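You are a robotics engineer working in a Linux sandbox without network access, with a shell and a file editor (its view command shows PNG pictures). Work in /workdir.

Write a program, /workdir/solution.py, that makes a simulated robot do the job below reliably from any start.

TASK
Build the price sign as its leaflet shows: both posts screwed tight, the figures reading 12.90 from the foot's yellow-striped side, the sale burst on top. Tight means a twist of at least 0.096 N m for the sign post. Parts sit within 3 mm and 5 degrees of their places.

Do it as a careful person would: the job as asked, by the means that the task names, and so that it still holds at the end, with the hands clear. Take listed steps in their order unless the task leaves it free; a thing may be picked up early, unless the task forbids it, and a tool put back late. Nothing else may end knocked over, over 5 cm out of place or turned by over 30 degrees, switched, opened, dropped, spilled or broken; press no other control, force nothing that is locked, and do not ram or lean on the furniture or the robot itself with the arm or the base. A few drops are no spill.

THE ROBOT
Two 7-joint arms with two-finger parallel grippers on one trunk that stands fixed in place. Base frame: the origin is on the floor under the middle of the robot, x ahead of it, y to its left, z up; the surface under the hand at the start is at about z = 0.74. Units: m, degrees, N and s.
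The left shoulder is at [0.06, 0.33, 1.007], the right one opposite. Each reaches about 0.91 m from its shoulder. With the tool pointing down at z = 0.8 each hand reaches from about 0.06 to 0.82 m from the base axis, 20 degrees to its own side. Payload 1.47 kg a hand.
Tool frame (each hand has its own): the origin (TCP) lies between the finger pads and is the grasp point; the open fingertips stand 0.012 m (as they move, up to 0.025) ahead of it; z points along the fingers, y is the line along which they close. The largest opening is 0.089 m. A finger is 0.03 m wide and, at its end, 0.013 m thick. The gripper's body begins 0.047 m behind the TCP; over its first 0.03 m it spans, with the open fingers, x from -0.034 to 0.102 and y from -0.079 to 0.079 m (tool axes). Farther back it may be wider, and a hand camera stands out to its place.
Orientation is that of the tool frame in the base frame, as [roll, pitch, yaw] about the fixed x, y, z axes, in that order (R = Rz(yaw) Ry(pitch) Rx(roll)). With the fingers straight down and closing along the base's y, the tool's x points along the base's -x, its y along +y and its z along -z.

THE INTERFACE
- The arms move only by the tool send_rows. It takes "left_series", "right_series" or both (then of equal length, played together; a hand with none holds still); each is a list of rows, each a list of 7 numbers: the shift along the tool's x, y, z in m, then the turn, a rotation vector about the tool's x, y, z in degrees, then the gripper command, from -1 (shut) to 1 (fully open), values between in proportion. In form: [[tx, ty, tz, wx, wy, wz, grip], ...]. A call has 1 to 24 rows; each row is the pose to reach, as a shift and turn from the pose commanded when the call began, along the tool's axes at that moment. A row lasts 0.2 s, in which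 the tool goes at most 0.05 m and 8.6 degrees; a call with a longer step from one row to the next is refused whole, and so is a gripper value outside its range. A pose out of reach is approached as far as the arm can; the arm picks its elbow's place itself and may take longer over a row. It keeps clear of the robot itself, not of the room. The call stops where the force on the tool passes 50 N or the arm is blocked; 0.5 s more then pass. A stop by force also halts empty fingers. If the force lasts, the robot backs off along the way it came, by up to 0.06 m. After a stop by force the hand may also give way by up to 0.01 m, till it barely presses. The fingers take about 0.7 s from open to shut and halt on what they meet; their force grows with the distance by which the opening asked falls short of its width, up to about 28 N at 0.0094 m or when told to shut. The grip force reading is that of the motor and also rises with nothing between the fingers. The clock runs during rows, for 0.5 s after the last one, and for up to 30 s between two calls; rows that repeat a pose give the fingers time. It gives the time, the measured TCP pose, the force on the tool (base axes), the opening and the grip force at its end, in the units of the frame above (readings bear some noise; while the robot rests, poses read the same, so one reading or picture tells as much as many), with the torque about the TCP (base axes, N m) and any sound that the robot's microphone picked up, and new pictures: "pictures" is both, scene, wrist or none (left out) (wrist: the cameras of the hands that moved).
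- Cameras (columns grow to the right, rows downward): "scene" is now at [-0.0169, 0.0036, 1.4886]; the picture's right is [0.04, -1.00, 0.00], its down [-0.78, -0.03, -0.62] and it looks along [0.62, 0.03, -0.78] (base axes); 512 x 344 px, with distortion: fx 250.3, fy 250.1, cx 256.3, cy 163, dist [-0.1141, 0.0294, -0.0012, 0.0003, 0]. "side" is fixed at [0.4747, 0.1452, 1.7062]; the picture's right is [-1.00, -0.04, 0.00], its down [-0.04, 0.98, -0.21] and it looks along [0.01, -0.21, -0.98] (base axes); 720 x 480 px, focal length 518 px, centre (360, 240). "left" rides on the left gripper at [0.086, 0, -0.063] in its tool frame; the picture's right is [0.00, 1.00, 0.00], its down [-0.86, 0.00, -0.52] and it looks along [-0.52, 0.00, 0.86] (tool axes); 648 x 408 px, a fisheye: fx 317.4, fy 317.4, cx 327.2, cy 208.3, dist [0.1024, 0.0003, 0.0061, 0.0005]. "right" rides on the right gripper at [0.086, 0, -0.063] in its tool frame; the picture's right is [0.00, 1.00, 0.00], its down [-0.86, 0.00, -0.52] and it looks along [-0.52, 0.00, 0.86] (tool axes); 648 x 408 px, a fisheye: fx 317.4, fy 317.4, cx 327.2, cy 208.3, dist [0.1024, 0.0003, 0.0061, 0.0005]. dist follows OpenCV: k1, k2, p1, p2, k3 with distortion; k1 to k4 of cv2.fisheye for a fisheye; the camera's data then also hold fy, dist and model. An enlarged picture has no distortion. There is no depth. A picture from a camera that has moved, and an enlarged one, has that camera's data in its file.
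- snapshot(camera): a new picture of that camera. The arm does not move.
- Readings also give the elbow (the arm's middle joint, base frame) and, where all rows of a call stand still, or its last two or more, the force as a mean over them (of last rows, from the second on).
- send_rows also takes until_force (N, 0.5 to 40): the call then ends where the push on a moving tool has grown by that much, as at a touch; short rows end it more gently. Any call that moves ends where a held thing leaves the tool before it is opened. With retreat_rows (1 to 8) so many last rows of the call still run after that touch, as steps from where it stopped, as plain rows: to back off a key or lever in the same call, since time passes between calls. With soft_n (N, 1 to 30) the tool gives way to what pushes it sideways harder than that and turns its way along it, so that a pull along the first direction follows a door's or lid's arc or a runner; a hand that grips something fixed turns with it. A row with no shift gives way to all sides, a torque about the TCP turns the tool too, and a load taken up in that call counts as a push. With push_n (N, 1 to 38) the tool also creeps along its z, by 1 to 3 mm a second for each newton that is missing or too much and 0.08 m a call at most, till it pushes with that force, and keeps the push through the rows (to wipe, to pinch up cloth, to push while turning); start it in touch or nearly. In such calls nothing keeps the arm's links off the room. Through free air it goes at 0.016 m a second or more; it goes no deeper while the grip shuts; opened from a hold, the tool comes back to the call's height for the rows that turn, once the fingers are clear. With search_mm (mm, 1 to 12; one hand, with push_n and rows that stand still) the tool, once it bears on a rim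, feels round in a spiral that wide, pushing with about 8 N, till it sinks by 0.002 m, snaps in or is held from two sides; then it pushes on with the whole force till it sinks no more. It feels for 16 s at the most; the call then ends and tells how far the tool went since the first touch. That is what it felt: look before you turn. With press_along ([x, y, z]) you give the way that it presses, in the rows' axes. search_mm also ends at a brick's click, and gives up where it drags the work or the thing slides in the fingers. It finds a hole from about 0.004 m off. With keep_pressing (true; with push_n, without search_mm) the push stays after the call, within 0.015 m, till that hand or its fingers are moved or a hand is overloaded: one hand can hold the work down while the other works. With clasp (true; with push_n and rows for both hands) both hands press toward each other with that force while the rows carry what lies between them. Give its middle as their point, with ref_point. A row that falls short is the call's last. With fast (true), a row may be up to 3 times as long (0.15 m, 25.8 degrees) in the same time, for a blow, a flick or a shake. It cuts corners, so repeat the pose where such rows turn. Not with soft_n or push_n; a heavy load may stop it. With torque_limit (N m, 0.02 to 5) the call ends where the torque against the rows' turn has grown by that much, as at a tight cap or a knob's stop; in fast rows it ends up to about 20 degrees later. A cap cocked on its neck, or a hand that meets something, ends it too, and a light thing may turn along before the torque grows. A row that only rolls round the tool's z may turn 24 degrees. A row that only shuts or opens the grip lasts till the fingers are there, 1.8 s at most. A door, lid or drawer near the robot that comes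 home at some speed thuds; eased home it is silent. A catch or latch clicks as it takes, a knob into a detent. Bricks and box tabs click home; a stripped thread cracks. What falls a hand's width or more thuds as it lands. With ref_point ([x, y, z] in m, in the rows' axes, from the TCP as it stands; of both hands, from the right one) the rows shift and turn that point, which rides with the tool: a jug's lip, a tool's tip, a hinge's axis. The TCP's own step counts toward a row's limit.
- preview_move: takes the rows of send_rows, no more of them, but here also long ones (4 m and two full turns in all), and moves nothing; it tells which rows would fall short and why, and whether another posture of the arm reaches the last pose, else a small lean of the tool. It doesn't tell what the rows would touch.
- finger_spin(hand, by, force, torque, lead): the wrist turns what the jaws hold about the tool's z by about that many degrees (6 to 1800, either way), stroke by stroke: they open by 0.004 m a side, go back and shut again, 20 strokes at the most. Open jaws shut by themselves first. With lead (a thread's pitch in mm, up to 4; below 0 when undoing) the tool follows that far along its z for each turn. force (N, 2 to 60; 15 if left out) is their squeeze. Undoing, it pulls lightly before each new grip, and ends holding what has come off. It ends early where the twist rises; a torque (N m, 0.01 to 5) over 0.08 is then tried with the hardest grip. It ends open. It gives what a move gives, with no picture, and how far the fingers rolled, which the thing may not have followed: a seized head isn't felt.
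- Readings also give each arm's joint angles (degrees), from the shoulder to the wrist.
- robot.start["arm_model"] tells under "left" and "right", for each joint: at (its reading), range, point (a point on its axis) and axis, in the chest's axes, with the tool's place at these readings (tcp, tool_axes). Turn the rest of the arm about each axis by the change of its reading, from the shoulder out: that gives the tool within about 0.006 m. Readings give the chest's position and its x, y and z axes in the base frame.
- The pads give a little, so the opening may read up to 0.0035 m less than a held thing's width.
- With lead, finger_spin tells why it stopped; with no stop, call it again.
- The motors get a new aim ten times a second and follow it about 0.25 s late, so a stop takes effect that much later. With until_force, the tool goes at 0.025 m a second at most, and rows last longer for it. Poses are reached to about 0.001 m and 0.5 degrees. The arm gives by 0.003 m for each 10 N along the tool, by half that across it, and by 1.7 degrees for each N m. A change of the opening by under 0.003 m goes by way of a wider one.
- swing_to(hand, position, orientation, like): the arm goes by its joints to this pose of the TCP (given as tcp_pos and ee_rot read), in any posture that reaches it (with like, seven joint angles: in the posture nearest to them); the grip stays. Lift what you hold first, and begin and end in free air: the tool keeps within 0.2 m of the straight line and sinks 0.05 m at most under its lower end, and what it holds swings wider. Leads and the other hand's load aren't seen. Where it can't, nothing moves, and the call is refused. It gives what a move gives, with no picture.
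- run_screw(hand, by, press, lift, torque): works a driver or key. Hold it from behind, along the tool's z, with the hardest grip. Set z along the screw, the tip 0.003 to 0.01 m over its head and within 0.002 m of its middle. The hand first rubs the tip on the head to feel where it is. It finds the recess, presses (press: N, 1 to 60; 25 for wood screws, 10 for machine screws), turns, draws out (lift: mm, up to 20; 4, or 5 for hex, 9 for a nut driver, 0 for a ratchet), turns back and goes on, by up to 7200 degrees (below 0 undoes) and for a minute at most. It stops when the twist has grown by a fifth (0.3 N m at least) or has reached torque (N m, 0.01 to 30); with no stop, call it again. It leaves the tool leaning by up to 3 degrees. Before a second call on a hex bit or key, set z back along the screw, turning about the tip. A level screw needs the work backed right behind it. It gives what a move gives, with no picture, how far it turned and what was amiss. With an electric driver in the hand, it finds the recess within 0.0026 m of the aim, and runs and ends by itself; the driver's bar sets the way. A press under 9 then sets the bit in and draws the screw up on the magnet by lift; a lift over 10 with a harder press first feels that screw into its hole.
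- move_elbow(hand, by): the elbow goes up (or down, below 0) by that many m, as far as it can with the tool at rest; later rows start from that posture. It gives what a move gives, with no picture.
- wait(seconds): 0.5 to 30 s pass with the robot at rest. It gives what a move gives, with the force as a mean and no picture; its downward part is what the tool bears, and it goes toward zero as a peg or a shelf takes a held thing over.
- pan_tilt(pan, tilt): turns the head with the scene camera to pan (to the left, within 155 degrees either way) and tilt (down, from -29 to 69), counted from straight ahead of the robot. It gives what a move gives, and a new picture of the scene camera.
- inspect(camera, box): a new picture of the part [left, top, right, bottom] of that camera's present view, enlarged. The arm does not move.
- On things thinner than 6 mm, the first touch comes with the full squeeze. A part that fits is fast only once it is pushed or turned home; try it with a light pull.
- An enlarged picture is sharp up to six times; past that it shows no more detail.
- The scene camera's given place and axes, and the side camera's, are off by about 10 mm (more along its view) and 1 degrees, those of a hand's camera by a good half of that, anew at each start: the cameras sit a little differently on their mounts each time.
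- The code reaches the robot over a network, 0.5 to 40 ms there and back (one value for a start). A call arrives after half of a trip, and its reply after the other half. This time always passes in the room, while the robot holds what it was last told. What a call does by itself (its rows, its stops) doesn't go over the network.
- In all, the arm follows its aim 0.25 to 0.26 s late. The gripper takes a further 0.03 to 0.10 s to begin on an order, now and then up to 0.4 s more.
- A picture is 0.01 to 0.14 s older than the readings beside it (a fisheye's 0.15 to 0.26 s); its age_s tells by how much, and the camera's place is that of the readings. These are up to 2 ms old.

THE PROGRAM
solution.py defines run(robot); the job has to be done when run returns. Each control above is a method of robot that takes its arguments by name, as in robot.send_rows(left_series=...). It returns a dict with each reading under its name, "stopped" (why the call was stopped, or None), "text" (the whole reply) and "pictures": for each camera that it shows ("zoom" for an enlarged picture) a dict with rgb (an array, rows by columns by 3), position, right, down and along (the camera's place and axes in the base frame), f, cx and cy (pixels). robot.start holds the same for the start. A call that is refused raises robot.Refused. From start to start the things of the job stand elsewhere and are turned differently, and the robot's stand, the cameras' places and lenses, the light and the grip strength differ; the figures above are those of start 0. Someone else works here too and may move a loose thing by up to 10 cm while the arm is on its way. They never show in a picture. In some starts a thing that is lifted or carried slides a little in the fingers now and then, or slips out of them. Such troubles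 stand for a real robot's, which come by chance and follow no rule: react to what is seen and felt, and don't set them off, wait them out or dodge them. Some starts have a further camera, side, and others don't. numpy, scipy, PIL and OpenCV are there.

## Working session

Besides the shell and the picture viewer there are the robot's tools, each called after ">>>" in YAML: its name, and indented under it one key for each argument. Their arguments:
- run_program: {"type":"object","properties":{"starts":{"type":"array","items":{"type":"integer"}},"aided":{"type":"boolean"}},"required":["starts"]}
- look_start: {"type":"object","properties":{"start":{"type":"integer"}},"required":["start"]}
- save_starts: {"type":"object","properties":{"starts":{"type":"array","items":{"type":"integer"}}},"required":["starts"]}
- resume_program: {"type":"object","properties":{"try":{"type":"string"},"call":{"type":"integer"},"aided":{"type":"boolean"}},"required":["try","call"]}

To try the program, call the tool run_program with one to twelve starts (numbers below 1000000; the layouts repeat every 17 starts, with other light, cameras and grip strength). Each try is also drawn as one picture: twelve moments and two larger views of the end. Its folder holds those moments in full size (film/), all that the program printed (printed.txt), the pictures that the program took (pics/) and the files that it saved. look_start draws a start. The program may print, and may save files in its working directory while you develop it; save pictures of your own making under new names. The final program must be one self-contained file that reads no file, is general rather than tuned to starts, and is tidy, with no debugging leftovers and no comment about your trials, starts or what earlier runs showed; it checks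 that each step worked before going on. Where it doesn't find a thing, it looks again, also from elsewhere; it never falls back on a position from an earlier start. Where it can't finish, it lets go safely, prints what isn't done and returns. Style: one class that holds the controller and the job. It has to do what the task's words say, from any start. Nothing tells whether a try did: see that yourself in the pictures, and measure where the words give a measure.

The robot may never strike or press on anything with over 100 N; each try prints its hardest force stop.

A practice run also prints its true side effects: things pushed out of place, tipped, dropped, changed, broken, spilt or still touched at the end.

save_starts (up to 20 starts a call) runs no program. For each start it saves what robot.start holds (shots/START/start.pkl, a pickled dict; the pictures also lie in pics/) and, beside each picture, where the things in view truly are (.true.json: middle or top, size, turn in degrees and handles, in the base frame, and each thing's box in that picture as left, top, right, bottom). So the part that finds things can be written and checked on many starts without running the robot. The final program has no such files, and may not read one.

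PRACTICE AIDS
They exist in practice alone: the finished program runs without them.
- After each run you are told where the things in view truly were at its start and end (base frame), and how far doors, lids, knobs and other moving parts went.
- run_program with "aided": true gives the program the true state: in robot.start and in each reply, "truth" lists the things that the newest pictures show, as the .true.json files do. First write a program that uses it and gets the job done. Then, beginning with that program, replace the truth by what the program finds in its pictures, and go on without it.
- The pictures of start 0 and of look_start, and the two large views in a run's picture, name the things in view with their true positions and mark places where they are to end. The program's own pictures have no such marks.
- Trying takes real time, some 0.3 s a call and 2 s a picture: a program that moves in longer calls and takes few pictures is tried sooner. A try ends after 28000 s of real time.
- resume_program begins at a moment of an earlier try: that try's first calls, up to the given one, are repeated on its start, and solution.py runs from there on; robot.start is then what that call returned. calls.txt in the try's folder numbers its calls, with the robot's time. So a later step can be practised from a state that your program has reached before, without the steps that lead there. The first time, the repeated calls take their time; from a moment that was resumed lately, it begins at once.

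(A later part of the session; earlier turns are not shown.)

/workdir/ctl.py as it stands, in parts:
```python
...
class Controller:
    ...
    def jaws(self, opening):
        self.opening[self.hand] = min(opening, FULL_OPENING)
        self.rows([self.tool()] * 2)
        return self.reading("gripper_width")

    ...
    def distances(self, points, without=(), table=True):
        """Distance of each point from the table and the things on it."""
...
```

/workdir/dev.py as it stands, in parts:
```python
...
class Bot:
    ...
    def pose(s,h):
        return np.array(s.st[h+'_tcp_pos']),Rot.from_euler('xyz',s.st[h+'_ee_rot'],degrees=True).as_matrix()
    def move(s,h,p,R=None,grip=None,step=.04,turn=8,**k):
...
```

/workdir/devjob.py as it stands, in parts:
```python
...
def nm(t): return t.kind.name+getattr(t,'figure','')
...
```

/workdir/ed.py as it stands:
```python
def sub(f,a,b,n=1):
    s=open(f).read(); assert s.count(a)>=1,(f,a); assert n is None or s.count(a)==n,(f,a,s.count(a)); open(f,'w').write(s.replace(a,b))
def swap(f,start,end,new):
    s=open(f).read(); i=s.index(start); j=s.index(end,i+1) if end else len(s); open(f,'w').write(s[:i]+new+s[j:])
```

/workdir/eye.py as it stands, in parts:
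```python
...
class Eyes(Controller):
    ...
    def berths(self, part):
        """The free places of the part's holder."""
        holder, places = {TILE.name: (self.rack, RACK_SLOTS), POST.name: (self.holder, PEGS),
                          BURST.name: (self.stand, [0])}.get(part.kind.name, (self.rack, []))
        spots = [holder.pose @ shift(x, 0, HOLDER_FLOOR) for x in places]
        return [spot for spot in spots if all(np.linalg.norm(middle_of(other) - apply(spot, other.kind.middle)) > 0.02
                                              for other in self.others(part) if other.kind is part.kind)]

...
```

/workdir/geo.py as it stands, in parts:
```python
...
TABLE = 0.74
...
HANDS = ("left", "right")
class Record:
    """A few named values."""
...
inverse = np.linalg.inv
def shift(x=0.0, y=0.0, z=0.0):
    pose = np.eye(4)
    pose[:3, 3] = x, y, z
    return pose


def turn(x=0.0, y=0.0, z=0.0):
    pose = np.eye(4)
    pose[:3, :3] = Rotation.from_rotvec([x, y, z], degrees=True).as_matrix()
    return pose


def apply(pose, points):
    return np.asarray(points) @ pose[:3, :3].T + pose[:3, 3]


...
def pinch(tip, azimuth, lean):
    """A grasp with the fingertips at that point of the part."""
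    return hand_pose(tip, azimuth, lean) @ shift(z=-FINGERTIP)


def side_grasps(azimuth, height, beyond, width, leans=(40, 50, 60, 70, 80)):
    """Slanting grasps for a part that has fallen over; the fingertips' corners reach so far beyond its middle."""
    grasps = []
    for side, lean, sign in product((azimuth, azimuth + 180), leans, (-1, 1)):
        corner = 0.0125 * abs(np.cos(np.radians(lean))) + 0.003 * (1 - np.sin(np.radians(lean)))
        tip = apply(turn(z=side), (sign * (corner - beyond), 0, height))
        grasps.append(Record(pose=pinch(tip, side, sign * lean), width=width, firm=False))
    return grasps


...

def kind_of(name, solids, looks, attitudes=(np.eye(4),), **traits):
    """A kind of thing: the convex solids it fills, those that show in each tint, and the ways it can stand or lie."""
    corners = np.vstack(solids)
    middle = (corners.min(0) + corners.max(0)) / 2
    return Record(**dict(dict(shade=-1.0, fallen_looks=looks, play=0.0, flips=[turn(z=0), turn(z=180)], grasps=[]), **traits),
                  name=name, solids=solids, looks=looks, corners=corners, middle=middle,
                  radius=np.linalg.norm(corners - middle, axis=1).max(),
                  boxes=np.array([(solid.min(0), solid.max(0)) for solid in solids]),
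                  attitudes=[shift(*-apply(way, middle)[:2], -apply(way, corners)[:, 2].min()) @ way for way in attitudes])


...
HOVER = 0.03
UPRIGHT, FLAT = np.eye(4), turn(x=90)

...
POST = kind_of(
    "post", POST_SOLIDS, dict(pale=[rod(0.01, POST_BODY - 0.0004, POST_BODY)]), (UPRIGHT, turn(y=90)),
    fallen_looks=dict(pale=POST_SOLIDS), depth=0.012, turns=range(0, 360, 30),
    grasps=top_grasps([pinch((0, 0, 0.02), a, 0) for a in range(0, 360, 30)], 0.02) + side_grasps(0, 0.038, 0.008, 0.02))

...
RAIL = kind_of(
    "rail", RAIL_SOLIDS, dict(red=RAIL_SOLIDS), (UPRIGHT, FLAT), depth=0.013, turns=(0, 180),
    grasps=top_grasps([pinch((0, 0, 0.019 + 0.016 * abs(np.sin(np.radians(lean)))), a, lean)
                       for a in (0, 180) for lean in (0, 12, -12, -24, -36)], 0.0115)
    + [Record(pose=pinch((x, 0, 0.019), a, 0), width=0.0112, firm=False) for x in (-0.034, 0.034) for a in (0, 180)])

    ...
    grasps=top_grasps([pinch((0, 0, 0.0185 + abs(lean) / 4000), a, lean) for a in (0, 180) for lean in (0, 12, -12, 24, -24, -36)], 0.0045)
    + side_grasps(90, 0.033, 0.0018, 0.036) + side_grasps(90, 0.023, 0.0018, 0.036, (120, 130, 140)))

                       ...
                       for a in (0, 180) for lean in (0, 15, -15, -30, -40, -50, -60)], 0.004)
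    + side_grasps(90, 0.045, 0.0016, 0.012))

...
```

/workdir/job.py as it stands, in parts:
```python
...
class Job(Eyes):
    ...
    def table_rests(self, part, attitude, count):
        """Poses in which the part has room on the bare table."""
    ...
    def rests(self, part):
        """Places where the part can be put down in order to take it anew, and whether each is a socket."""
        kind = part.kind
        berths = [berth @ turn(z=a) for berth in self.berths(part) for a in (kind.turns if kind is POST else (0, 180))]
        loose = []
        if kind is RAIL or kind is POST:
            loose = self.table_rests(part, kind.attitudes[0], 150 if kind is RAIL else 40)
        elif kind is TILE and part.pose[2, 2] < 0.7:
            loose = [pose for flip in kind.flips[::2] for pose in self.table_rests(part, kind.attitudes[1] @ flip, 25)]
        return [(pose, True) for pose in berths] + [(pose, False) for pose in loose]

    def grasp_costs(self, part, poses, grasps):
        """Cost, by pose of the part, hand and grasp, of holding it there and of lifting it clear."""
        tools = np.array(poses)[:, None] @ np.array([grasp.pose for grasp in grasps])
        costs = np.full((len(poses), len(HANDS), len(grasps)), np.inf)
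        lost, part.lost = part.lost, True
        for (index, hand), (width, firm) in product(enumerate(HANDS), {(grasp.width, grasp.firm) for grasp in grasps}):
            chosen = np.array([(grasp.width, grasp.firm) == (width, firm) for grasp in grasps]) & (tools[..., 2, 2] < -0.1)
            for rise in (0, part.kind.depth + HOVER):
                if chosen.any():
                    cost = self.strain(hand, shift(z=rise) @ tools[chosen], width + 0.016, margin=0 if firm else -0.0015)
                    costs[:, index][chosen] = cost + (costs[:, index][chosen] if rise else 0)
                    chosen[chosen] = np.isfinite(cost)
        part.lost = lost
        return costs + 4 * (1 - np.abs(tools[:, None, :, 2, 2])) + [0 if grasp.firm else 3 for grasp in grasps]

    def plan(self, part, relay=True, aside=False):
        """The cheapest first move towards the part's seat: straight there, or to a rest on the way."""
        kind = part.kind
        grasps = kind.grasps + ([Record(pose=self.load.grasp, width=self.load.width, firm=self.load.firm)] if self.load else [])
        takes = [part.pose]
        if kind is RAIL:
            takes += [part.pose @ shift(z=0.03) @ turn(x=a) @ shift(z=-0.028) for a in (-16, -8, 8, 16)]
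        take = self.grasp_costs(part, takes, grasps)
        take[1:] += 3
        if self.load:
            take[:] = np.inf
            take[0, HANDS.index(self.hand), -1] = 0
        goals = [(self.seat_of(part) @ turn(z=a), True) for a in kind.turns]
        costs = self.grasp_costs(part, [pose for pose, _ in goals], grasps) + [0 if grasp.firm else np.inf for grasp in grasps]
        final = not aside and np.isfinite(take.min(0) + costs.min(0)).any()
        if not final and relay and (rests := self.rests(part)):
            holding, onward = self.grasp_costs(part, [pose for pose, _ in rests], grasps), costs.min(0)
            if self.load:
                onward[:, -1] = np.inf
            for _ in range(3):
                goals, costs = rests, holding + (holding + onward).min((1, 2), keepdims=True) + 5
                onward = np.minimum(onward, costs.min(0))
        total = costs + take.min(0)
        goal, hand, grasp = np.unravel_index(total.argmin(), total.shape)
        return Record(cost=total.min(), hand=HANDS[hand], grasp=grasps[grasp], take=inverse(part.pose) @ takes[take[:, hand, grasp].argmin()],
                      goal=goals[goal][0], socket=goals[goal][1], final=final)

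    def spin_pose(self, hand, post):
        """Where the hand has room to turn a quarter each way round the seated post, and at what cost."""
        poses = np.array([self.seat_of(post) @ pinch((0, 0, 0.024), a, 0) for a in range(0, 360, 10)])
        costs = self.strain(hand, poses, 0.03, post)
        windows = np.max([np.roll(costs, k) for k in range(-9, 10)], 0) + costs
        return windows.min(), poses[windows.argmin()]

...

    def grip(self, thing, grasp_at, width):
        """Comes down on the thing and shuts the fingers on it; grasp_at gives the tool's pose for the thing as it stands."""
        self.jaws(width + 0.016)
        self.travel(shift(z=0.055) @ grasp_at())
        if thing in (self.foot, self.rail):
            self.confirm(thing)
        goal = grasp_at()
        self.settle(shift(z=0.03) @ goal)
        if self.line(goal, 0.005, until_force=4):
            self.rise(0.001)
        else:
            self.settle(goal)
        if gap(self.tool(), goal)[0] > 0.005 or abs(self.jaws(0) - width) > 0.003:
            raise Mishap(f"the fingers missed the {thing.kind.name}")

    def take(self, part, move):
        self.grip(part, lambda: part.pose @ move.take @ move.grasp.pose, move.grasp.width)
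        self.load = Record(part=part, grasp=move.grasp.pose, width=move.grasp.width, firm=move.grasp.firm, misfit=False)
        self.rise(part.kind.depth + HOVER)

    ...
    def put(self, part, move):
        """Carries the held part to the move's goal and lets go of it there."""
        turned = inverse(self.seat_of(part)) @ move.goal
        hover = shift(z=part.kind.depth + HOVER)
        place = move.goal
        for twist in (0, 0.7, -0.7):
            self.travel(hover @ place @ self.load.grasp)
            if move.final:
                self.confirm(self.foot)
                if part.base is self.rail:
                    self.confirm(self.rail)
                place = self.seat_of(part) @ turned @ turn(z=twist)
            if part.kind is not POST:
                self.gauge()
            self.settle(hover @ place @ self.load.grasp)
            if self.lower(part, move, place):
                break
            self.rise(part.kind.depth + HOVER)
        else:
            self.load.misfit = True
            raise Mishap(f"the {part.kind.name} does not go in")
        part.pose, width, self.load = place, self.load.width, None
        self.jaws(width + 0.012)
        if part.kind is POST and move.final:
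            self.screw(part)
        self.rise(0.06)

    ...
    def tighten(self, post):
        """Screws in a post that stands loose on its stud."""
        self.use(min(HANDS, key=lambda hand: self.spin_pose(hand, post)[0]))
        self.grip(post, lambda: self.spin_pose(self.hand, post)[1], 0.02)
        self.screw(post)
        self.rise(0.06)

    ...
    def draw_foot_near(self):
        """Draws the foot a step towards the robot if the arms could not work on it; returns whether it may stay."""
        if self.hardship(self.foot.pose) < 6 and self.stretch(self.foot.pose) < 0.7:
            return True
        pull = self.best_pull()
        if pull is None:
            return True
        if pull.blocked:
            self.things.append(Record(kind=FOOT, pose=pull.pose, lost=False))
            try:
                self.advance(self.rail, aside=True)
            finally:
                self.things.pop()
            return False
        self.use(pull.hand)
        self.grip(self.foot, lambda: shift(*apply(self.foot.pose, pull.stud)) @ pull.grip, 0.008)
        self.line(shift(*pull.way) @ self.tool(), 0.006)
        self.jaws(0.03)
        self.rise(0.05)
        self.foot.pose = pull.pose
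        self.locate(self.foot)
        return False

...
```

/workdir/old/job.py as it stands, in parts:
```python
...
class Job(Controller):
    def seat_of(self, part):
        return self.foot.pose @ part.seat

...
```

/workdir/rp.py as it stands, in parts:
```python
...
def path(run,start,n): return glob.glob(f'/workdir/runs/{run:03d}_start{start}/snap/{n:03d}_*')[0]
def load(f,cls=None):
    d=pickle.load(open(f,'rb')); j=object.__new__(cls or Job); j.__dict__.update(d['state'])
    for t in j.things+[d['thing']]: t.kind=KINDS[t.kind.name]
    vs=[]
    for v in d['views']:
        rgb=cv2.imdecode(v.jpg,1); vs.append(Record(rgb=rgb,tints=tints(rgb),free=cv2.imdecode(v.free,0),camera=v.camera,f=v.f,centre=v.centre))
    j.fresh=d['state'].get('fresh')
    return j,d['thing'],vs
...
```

View /workdir/my/a.png

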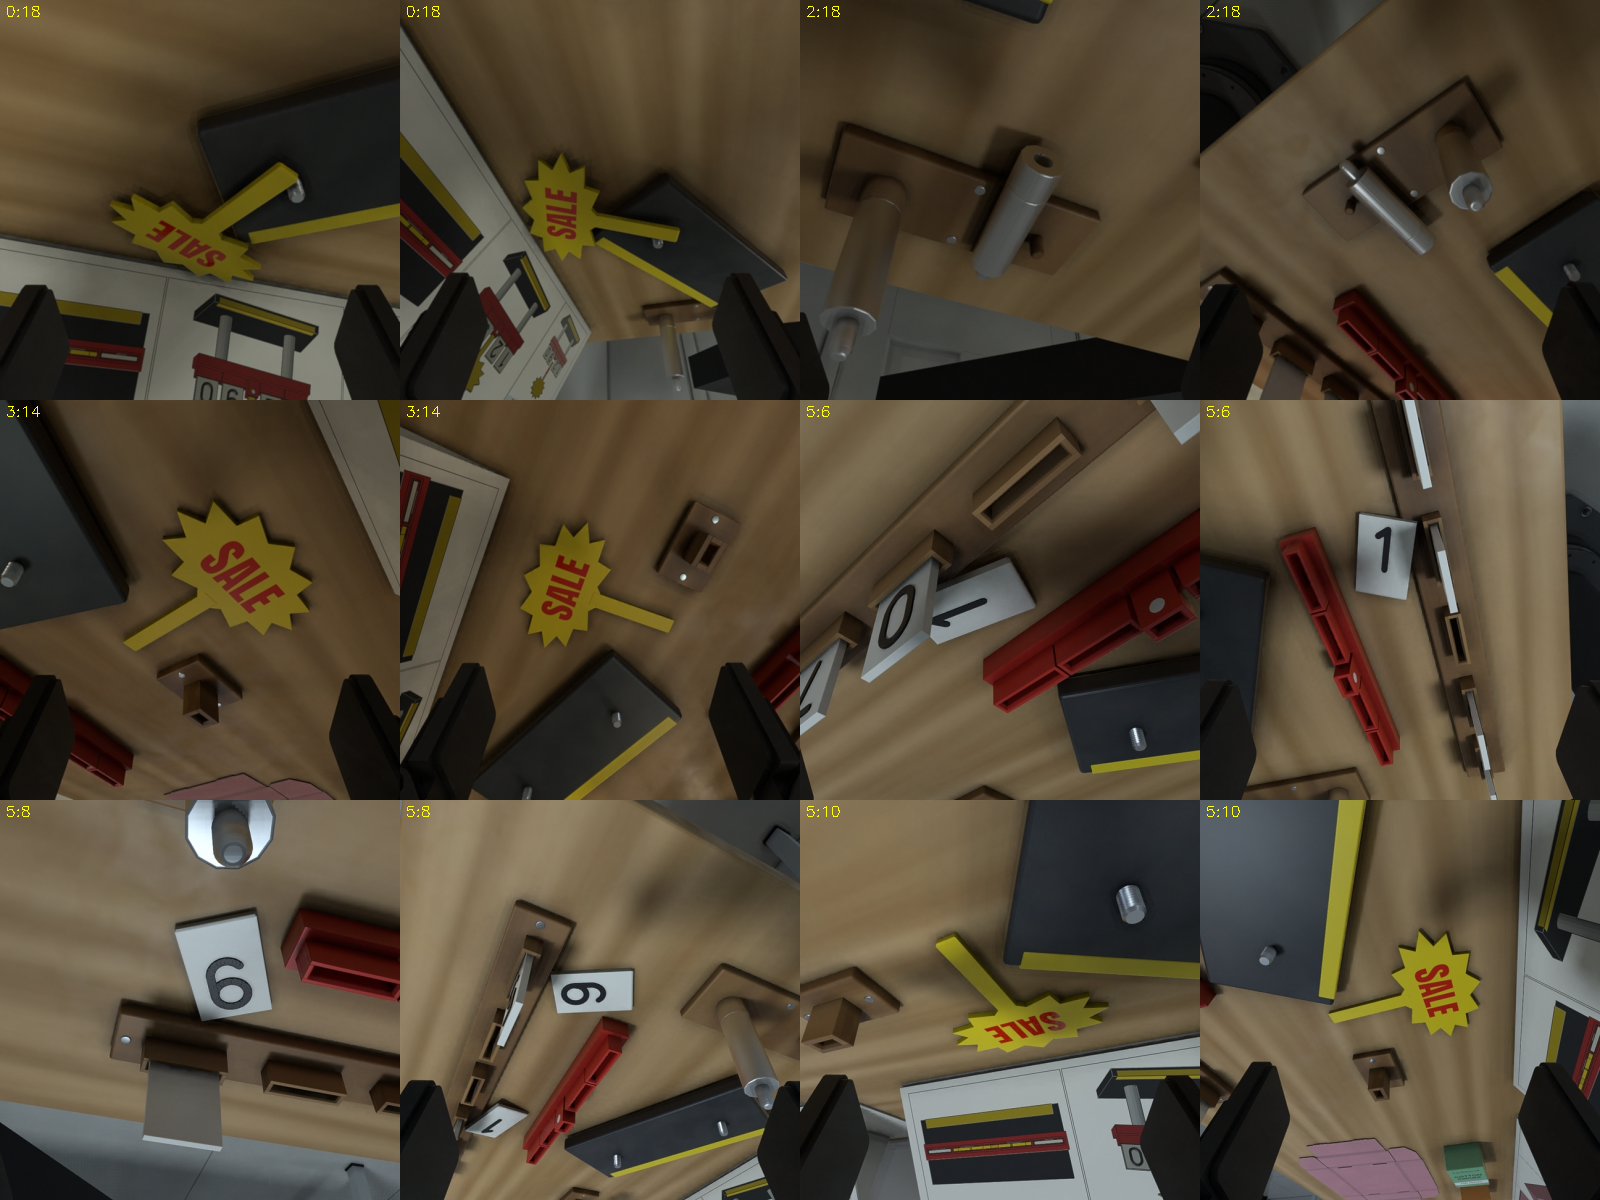

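```bash
cd /workdir && python - <<'EOF'
import sys; sys.path.insert(0,'/workdir')
from ed import *
swap('geo.py','def side_grasps','def kind_of','''def side_grasps(azimuth, heights, beyond, width, leans, frame=np.eye(4)):
    """Slanting grasps for a part that has fallen over; the fingertips' corners reach so far beyond its middle."""
    grasps = []
    for side, height, lean, sign in product((azimuth, azimuth + 180), heights, leans, (-1, 1)):
        corner = 0.0125 * abs(np.cos(np.radians(lean))) + 0.003 * (1 - np.sin(np.radians(lean)))
        tip = apply(turn(z=side), (sign * (corner - beyond), 0, height))
        grasps.append(Record(pose=frame @ pinch(tip, side, sign * lean), width=width, opening=width + 0.008, firm=False))
    return grasps


def top_grasps(poses, width, firm=True):
    return [Record(pose=pose, width=width, opening=width + (0.016 if firm else 0.01), firm=firm) for pose in poses]


''')
sub('geo.py','UPRIGHT, FLAT =','''RAISING = (40, 50, 60, 70, 80)
UPRIGHT, FLAT =''')
sub('geo.py',' + side_grasps(0, 0.038, 0.008, 0.02))','''
    + side_grasps(0, [0.038], 0.008, 0.02, RAISING) + side_grasps(0, [0.012, 0.035, 0.058], 0.003, 0.02, (60, 90, 120)))''')
sub('geo.py','''    + [Record(pose=pinch((x, 0, 0.019), a, 0), width=0.0112, firm=False) for x in (-0.034, 0.034) for a in (0, 180)])''',
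'''    + top_grasps([pinch((x, 0, 0.019), a, 0) for x in (-0.034, 0.034) for a in (0, 180)], 0.0112, firm=False))''')
sub('geo.py','''    + side_grasps(90, 0.033, 0.0018, 0.036) + side_grasps(90, 0.023, 0.0018, 0.036, (120, 130, 140)))''',
'''    + top_grasps([pinch((0, 0, 0.031), a, lean) @ shift(z=0.006) for a in (0, 180) for lean in (-130, -90, -50, 50, 90, 130)], 0.0045, firm=False)
    + side_grasps(90, [0.033], 0.0018, 0.036, RAISING) + side_grasps(90, [0.023], 0.0018, 0.036, (120, 130, 140))
    + side_grasps(90, [0.008, 0.028, 0.048], 0.0012, 0.036, [90])
    + side_grasps(90, [0], 0.0012, 0.056, (45, 65, 90, 115, 135), shift(z=0.028) @ turn(y=90)))''')
sub('geo.py','+ side_grasps(90, 0.045, 0.0016, 0.012))','+ side_grasps(90, [0.045], 0.0016, 0.012, RAISING + (90, 105, 120, 135)) + side_grasps(90, [0.025], 0.0012, 0.012, (90, 120)))')
swap('job.py','        loose = []\n        if kind is RAIL','        return [(pose, True)','''        ways = [kind.attitudes[0]] if kind in (RAIL, POST) else []
        if part.pose[2, 2] < 0.7:
            ways += [kind.attitudes[1] @ turn(z=a) for a in (0, 180)]
        loose = [pose for way in ways for pose in self.table_rests(part, way, 150 if kind is RAIL else 24)]
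''')
sub('job.py','''        for (index, hand), (width, firm) in product(enumerate(HANDS), {(grasp.width, grasp.firm) for grasp in grasps}):
            chosen = np.array([(grasp.width, grasp.firm) == (width, firm) for grasp in grasps]) & (tools[..., 2, 2] < -0.1)
''','''        for (index, hand), (opening, firm) in product(enumerate(HANDS), {(grasp.opening, grasp.firm) for grasp in grasps}):
            chosen = np.array([(grasp.opening, grasp.firm) == (opening, firm) for grasp in grasps]) & (tools[..., 2, 2] < -0.1)
''')
sub('job.py','shift(z=rise) @ tools[chosen], width + 0.016, margin','shift(z=rise) @ tools[chosen], opening, margin')
sub('job.py','[Record(pose=self.load.grasp, width=self.load.width, firm=self.load.firm)]','[Record(**vars(self.load), pose=self.load.grasp)]')
sub('job.py','''    def grip(self, thing, grasp_at, width):''','''    def grip(self, thing, grasp_at, width, opening):''')
sub('job.py','self.jaws(width + 0.016)','self.jaws(opening)')
sub('job.py','''move.grasp.pose, move.grasp.width)
        self.load = Record(part=part, grasp=move.grasp.pose, width=move.grasp.width, firm=move.grasp.firm, misfit=False)''','''move.grasp.pose, move.grasp.width, move.grasp.opening)
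        self.load = Record(part=part, grasp=move.grasp.pose, width=move.grasp.width, opening=move.grasp.opening, firm=move.grasp.firm, misfit=False)''')
sub('job.py','''        part.pose, width, self.load = place, self.load.width, None
        self.jaws(width + 0.012)''','''        part.pose, opening, self.load = place, min(self.load.opening, self.load.width + 0.012), None
        self.jaws(opening)''')
sub('job.py','self.spin_pose(self.hand, post)[1], 0.02)','self.spin_pose(self.hand, post)[1], 0.02, 0.036)')
sub('job.py','@ pull.grip, 0.008)','@ pull.grip, 0.008, 0.024)')
EOF
cat > feas.py <<'EOF'
from rp import *
import re,sys
class J(Job):
    def bare(s,p):
        l=apply(inverse(s.rack.pose),p); sg=np.sign(apply(inverse(s.rack.pose),s.foot.pose[:3,3])[1])
        sx=np.sign(apply(inverse(s.rack.pose),s.stand.pose[:3,3])[0])
        r=(l[...,1]*sg>-0.085)&(l[...,0]*sx<0.3)&(l[...,0]*sx>-0.3)
        return r.reshape(len(p),-1)
def states(kind):
    for d in sorted(glob.glob('/workdir/runs/01[56]_*')):
        if '016_start45' in d or '016_start38' in d: continue
        seen=set()
        for f in sorted(glob.glob(d+f'/snap/*exam_{kind}*')):
            j,t,_=load(f,J)
            k=[i for i,p in enumerate(j.steps) if p is t]
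            if not k or k[0] in seen or j.load or t.lost: continue
            seen.add(k[0]); yield f,j,t
def fallen(j,t,rng):
    a=t.pose[:3,3]; b=j.seat_of(t)[:3,3]
    for _ in range(200):
        u=rng.choice([0,rng.uniform(),1],p=[.45,.35,.2]); c=a+(b-a)*u+rng.normal(0,.035,3)
        att=t.kind.attitudes[1]@turn(z=rng.choice([0,180]) if t.kind is not POST else 0)
        for h in (0,.016):
            p=shift(c[0],c[1],TABLE+h+.0002)@turn(z=rng.uniform(0,360))@att
            pts=np.vstack([np.array(list(product(*(np.linspace(l,hh,4) for l,hh in zip(*bx))))) for bx in t.kind.boxes])
            if h and j.distances(apply(p,t.kind.middle[None]*(1,1,1))*(1,1,0)+(0,0,TABLE+.01),[x for x in j.things if x is not j.foot],table=False)[0]>0: continue
            if j.distances(apply(p,pts),[t],table=False).min()>0.0001 and j.bare(apply(p,pts)).all(): return p
if __name__=='__main__':
  rng=np.random.default_rng(int(sys.argv[2])); out=[]
  for f,j,t in states(sys.argv[1]):
    home=t.pose
    for k in range(int(sys.argv[3])):
        t.pose=home; p=fallen(j,t,rng); t.pose=p; t0=time.time(); m=j.plan(t)
        out.append(m.cost)
        if np.isinf(m.cost):
            tk=np.isfinite(j.grasp_costs(t,[p],t.kind.grasps)).sum()
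            print(f.split('/')[-3],nm(t),'takes',tk,'foot frame',(inverse(j.foot.pose)@p@np.r_[t.kind.middle,1])[:3]*1000,'rack',(inverse(j.rack.pose)@p@np.r_[t.kind.middle,1])[:3]*1000,'%.1fs'%(time.time()-t0),flush=True)
  out=np.array(out); print(sys.argv[1],len(out),'inf',np.isinf(out).mean(),'two relays',(np.isfinite(out)&(out>22)).mean(),'last %.1fs'%(time.time()-t0))
EOF
(timeout 500 python feas.py tile 0 2 > my/f1.txt 2>&1 &) ; timeout 250 python feas.py burst 0 4; timeout 250 python feas.py post 0 2; cat my/f1.txt
```

```text
015_start0 burst takes 0 foot frame [-28.207 -18.416  18.2  ] rack [-47.42 212.05  18.2 ] 2.2s
015_start2 burst takes 0 foot frame [ 31.473 -41.225  18.2  ] rack [ 34.074 215.387  18.2  ] 2.8s
015_start2 burst takes 0 foot frame [ 37.1   -25.791  18.2  ] rack [ 37.789 231.39   18.2  ] 3.1s
015_start3 burst takes 0 foot frame [-21.442  32.642  18.2  ] rack [-29.616 246.309  18.2  ] 2.4s
015_start3 burst takes 0 foot frame [ 45.444 -33.608  18.2  ] rack [ 11.864 161.798  18.2  ] 2.3s
016_start1 burst takes 0 foot frame [ 88.665 -24.322  18.2  ] rack [ -29.457 -174.203   18.2  ] 2.0s
016_start1 burst takes 0 foot frame [32.243  3.673 18.2  ] rack [  32.292 -161.79    18.2  ] 1.9s
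016_start1 burst takes 0 foot frame [ 95.929 -36.021  18.2  ] rack [ -42.364 -169.402   18.2  ] 1.3s
016_start39 burst takes 0 foot frame [-23.52   11.576  18.2  ] rack [ -7.59  179.118  18.2  ] 2.1s
016_start39 burst takes 0 foot frame [-85.997 -28.589  18.2  ] rack [ 66.593 182.789  18.2  ] 1.8s
016_start41 burst takes 0 foot frame [-17.01  -33.076  18.2  ] rack [-70.756 209.106  18.2  ] 1.9s
016_start41 burst takes 0 foot frame [53.147 28.903 18.2  ] rack [ 11.558 253.691  18.2  ] 1.9s
016_start41 burst takes 0 foot frame [-3.617  0.818 18.2  ] rack [-50.073 239.113  18.2  ] 1.8s
016_start41 burst takes 0 foot frame [67.622 37.187 18.2  ] rack [ 27.527 258.502  18.2  ] 1.8s
016_start50 burst takes 12 foot frame [ 106.914 -119.006    2.2  ] rack [-118.481 -129.412    2.2  ] 1.7s
016_start50 burst takes 10 foot frame [ 153.589 -181.571    2.2  ] rack [-195.631 -117.549    2.2  ] 1.6s
burst 28 inf 0.5714285714285714 two relays 0.0 last 1.7s
post 28 inf 0.0 two relays 0.03571428571428571 last 4.1s
015_start0 tile1 takes 0 foot frame [-138.834   31.993    2.45 ] rack [ 73.208 228.445   2.45 ] 1.9s
015_start3 tile2 takes 0 foot frame [-20.729  14.522  18.45 ] rack [-33.973 228.834  18.45 ] 2.2s
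015_start3 tile9 takes 0 foot frame [17.387 11.744 18.45 ] rack [  0.716 213.768  18.45 ] 2.3s
016_start1 tile1 takes 0 foot frame [-36.954  16.145  18.45 ] rack [  93.484 -136.334   18.45 ] 1.6s
016_start39 tile1 takes 0 foot frame [-127.623  -54.084    2.45 ] rack [114.911 184.269   2.45 ] 2.8s
016_start39 tile2 takes 0 foot frame [-18.815 -20.573  18.45 ] rack [  3.545 209.312  18.45 ] 2.7s
016_start39 tile0 takes 0 foot frame [ 26.42  -14.268  18.45 ] rack [-37.982 226.481  18.45 ] 2.3s
016_start41 tile0 takes 0 foot frame [99.429 29.266 18.45 ] rack [ 57.406 244.369  18.45 ] 2.3s
016_start50 tile9 takes 0 foot frame [-136.776   -6.015    2.45 ] rack [134.388 -40.023   2.45 ] 2.0s
tile 56 inf 0.16071428571428573 two relays 0.4107142857142857 last 2.1s
```

```bash
cd /workdir && cat > t1.py <<'EOF'
from feas import *
for f,j,t in states('burst'):
    b=[x@turn(z=a) for x in j.berths(t) for a in (0,180)]
    g=[x for x in t.kind.grasps if not x.firm]
    c=j.grasp_costs(t,b,g)
    print(f.split('/')[-3],[(HANDS[h][0],round(np.degrees(np.arccos(-g[k].pose[2,2]))),round(c[p,h,k],1)) for p,h,k in zip(*np.nonzero(np.isfinite(c))) if p==0], len(j.table_rests(t,t.kind.attitudes[1],10000)))
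EOF
python t1.py
```

```text
015_start0 [('r', 40, np.float64(3.9)), ('r', 50, np.float64(4.5)), ('r', 60, np.float64(6.7)), ('r', 40, np.float64(3.9)), ('r', 50, np.float64(4.4)), ('r', 60, np.float64(5.0)), ('r', 70, np.float64(5.7)), ('r', 80, np.float64(7.7))] 220
015_start2 [('l', 40, np.float64(5.7)), ('l', 50, np.float64(6.3)), ('l', 40, np.float64(5.7)), ('l', 50, np.float64(6.2)), ('r', 40, np.float64(3.9)), ('r', 50, np.float64(4.5)), ('r', 60, np.float64(6.7)), ('r', 40, np.float64(3.9)), ('r', 50, np.float64(4.4)), ('r', 60, np.float64(5.0)), ('r', 70, np.float64(5.7)), ('r', 80, np.float64(7.7))] 44
015_start3 [('r', 40, np.float64(3.9)), ('r', 50, np.float64(4.5)), ('r', 40, np.float64(3.9)), ('r', 50, np.float64(4.4)), ('r', 60, np.float64(5.0)), ('r', 70, np.float64(5.6)), ('r', 80, np.float64(7.5))] 26
016_start1 [('r', 40, np.float64(4.3)), ('r', 50, np.float64(4.5)), ('r', 60, np.float64(6.7)), ('r', 40, np.float64(4.3)), ('r', 50, np.float64(4.5)), ('r', 60, np.float64(5.0)), ('r', 70, np.float64(5.6)), ('r', 80, np.float64(7.3))] 0
016_start39 [('r', 40, np.float64(3.9)), ('r', 50, np.float64(4.5)), ('r', 60, np.float64(6.7)), ('r', 40, np.float64(3.9)), ('r', 50, np.float64(4.4)), ('r', 60, np.float64(5.0)), ('r', 70, np.float64(5.6)), ('r', 80, np.float64(7.3))] 56
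016_start41 [('r', 40, np.float64(3.9)), ('r', 50, np.float64(4.5)), ('r', 60, np.float64(6.7)), ('r', 40, np.float64(3.9)), ('r', 50, np.float64(4.4)), ('r', 60, np.float64(5.0)), ('r', 70, np.float64(5.6)), ('r', 80, np.float64(7.3))] 78
016_start50 [('r', 40, np.float64(3.9)), ('r', 50, np.float64(4.5)), ('r', 60, np.float64(6.7)), ('r', 40, np.float64(3.9)), ('r', 50, np.float64(4.4)), ('r', 60, np.float64(5.0)), ('r', 70, np.float64(5.6)), ('r', 80, np.float64(7.3))] 16
```

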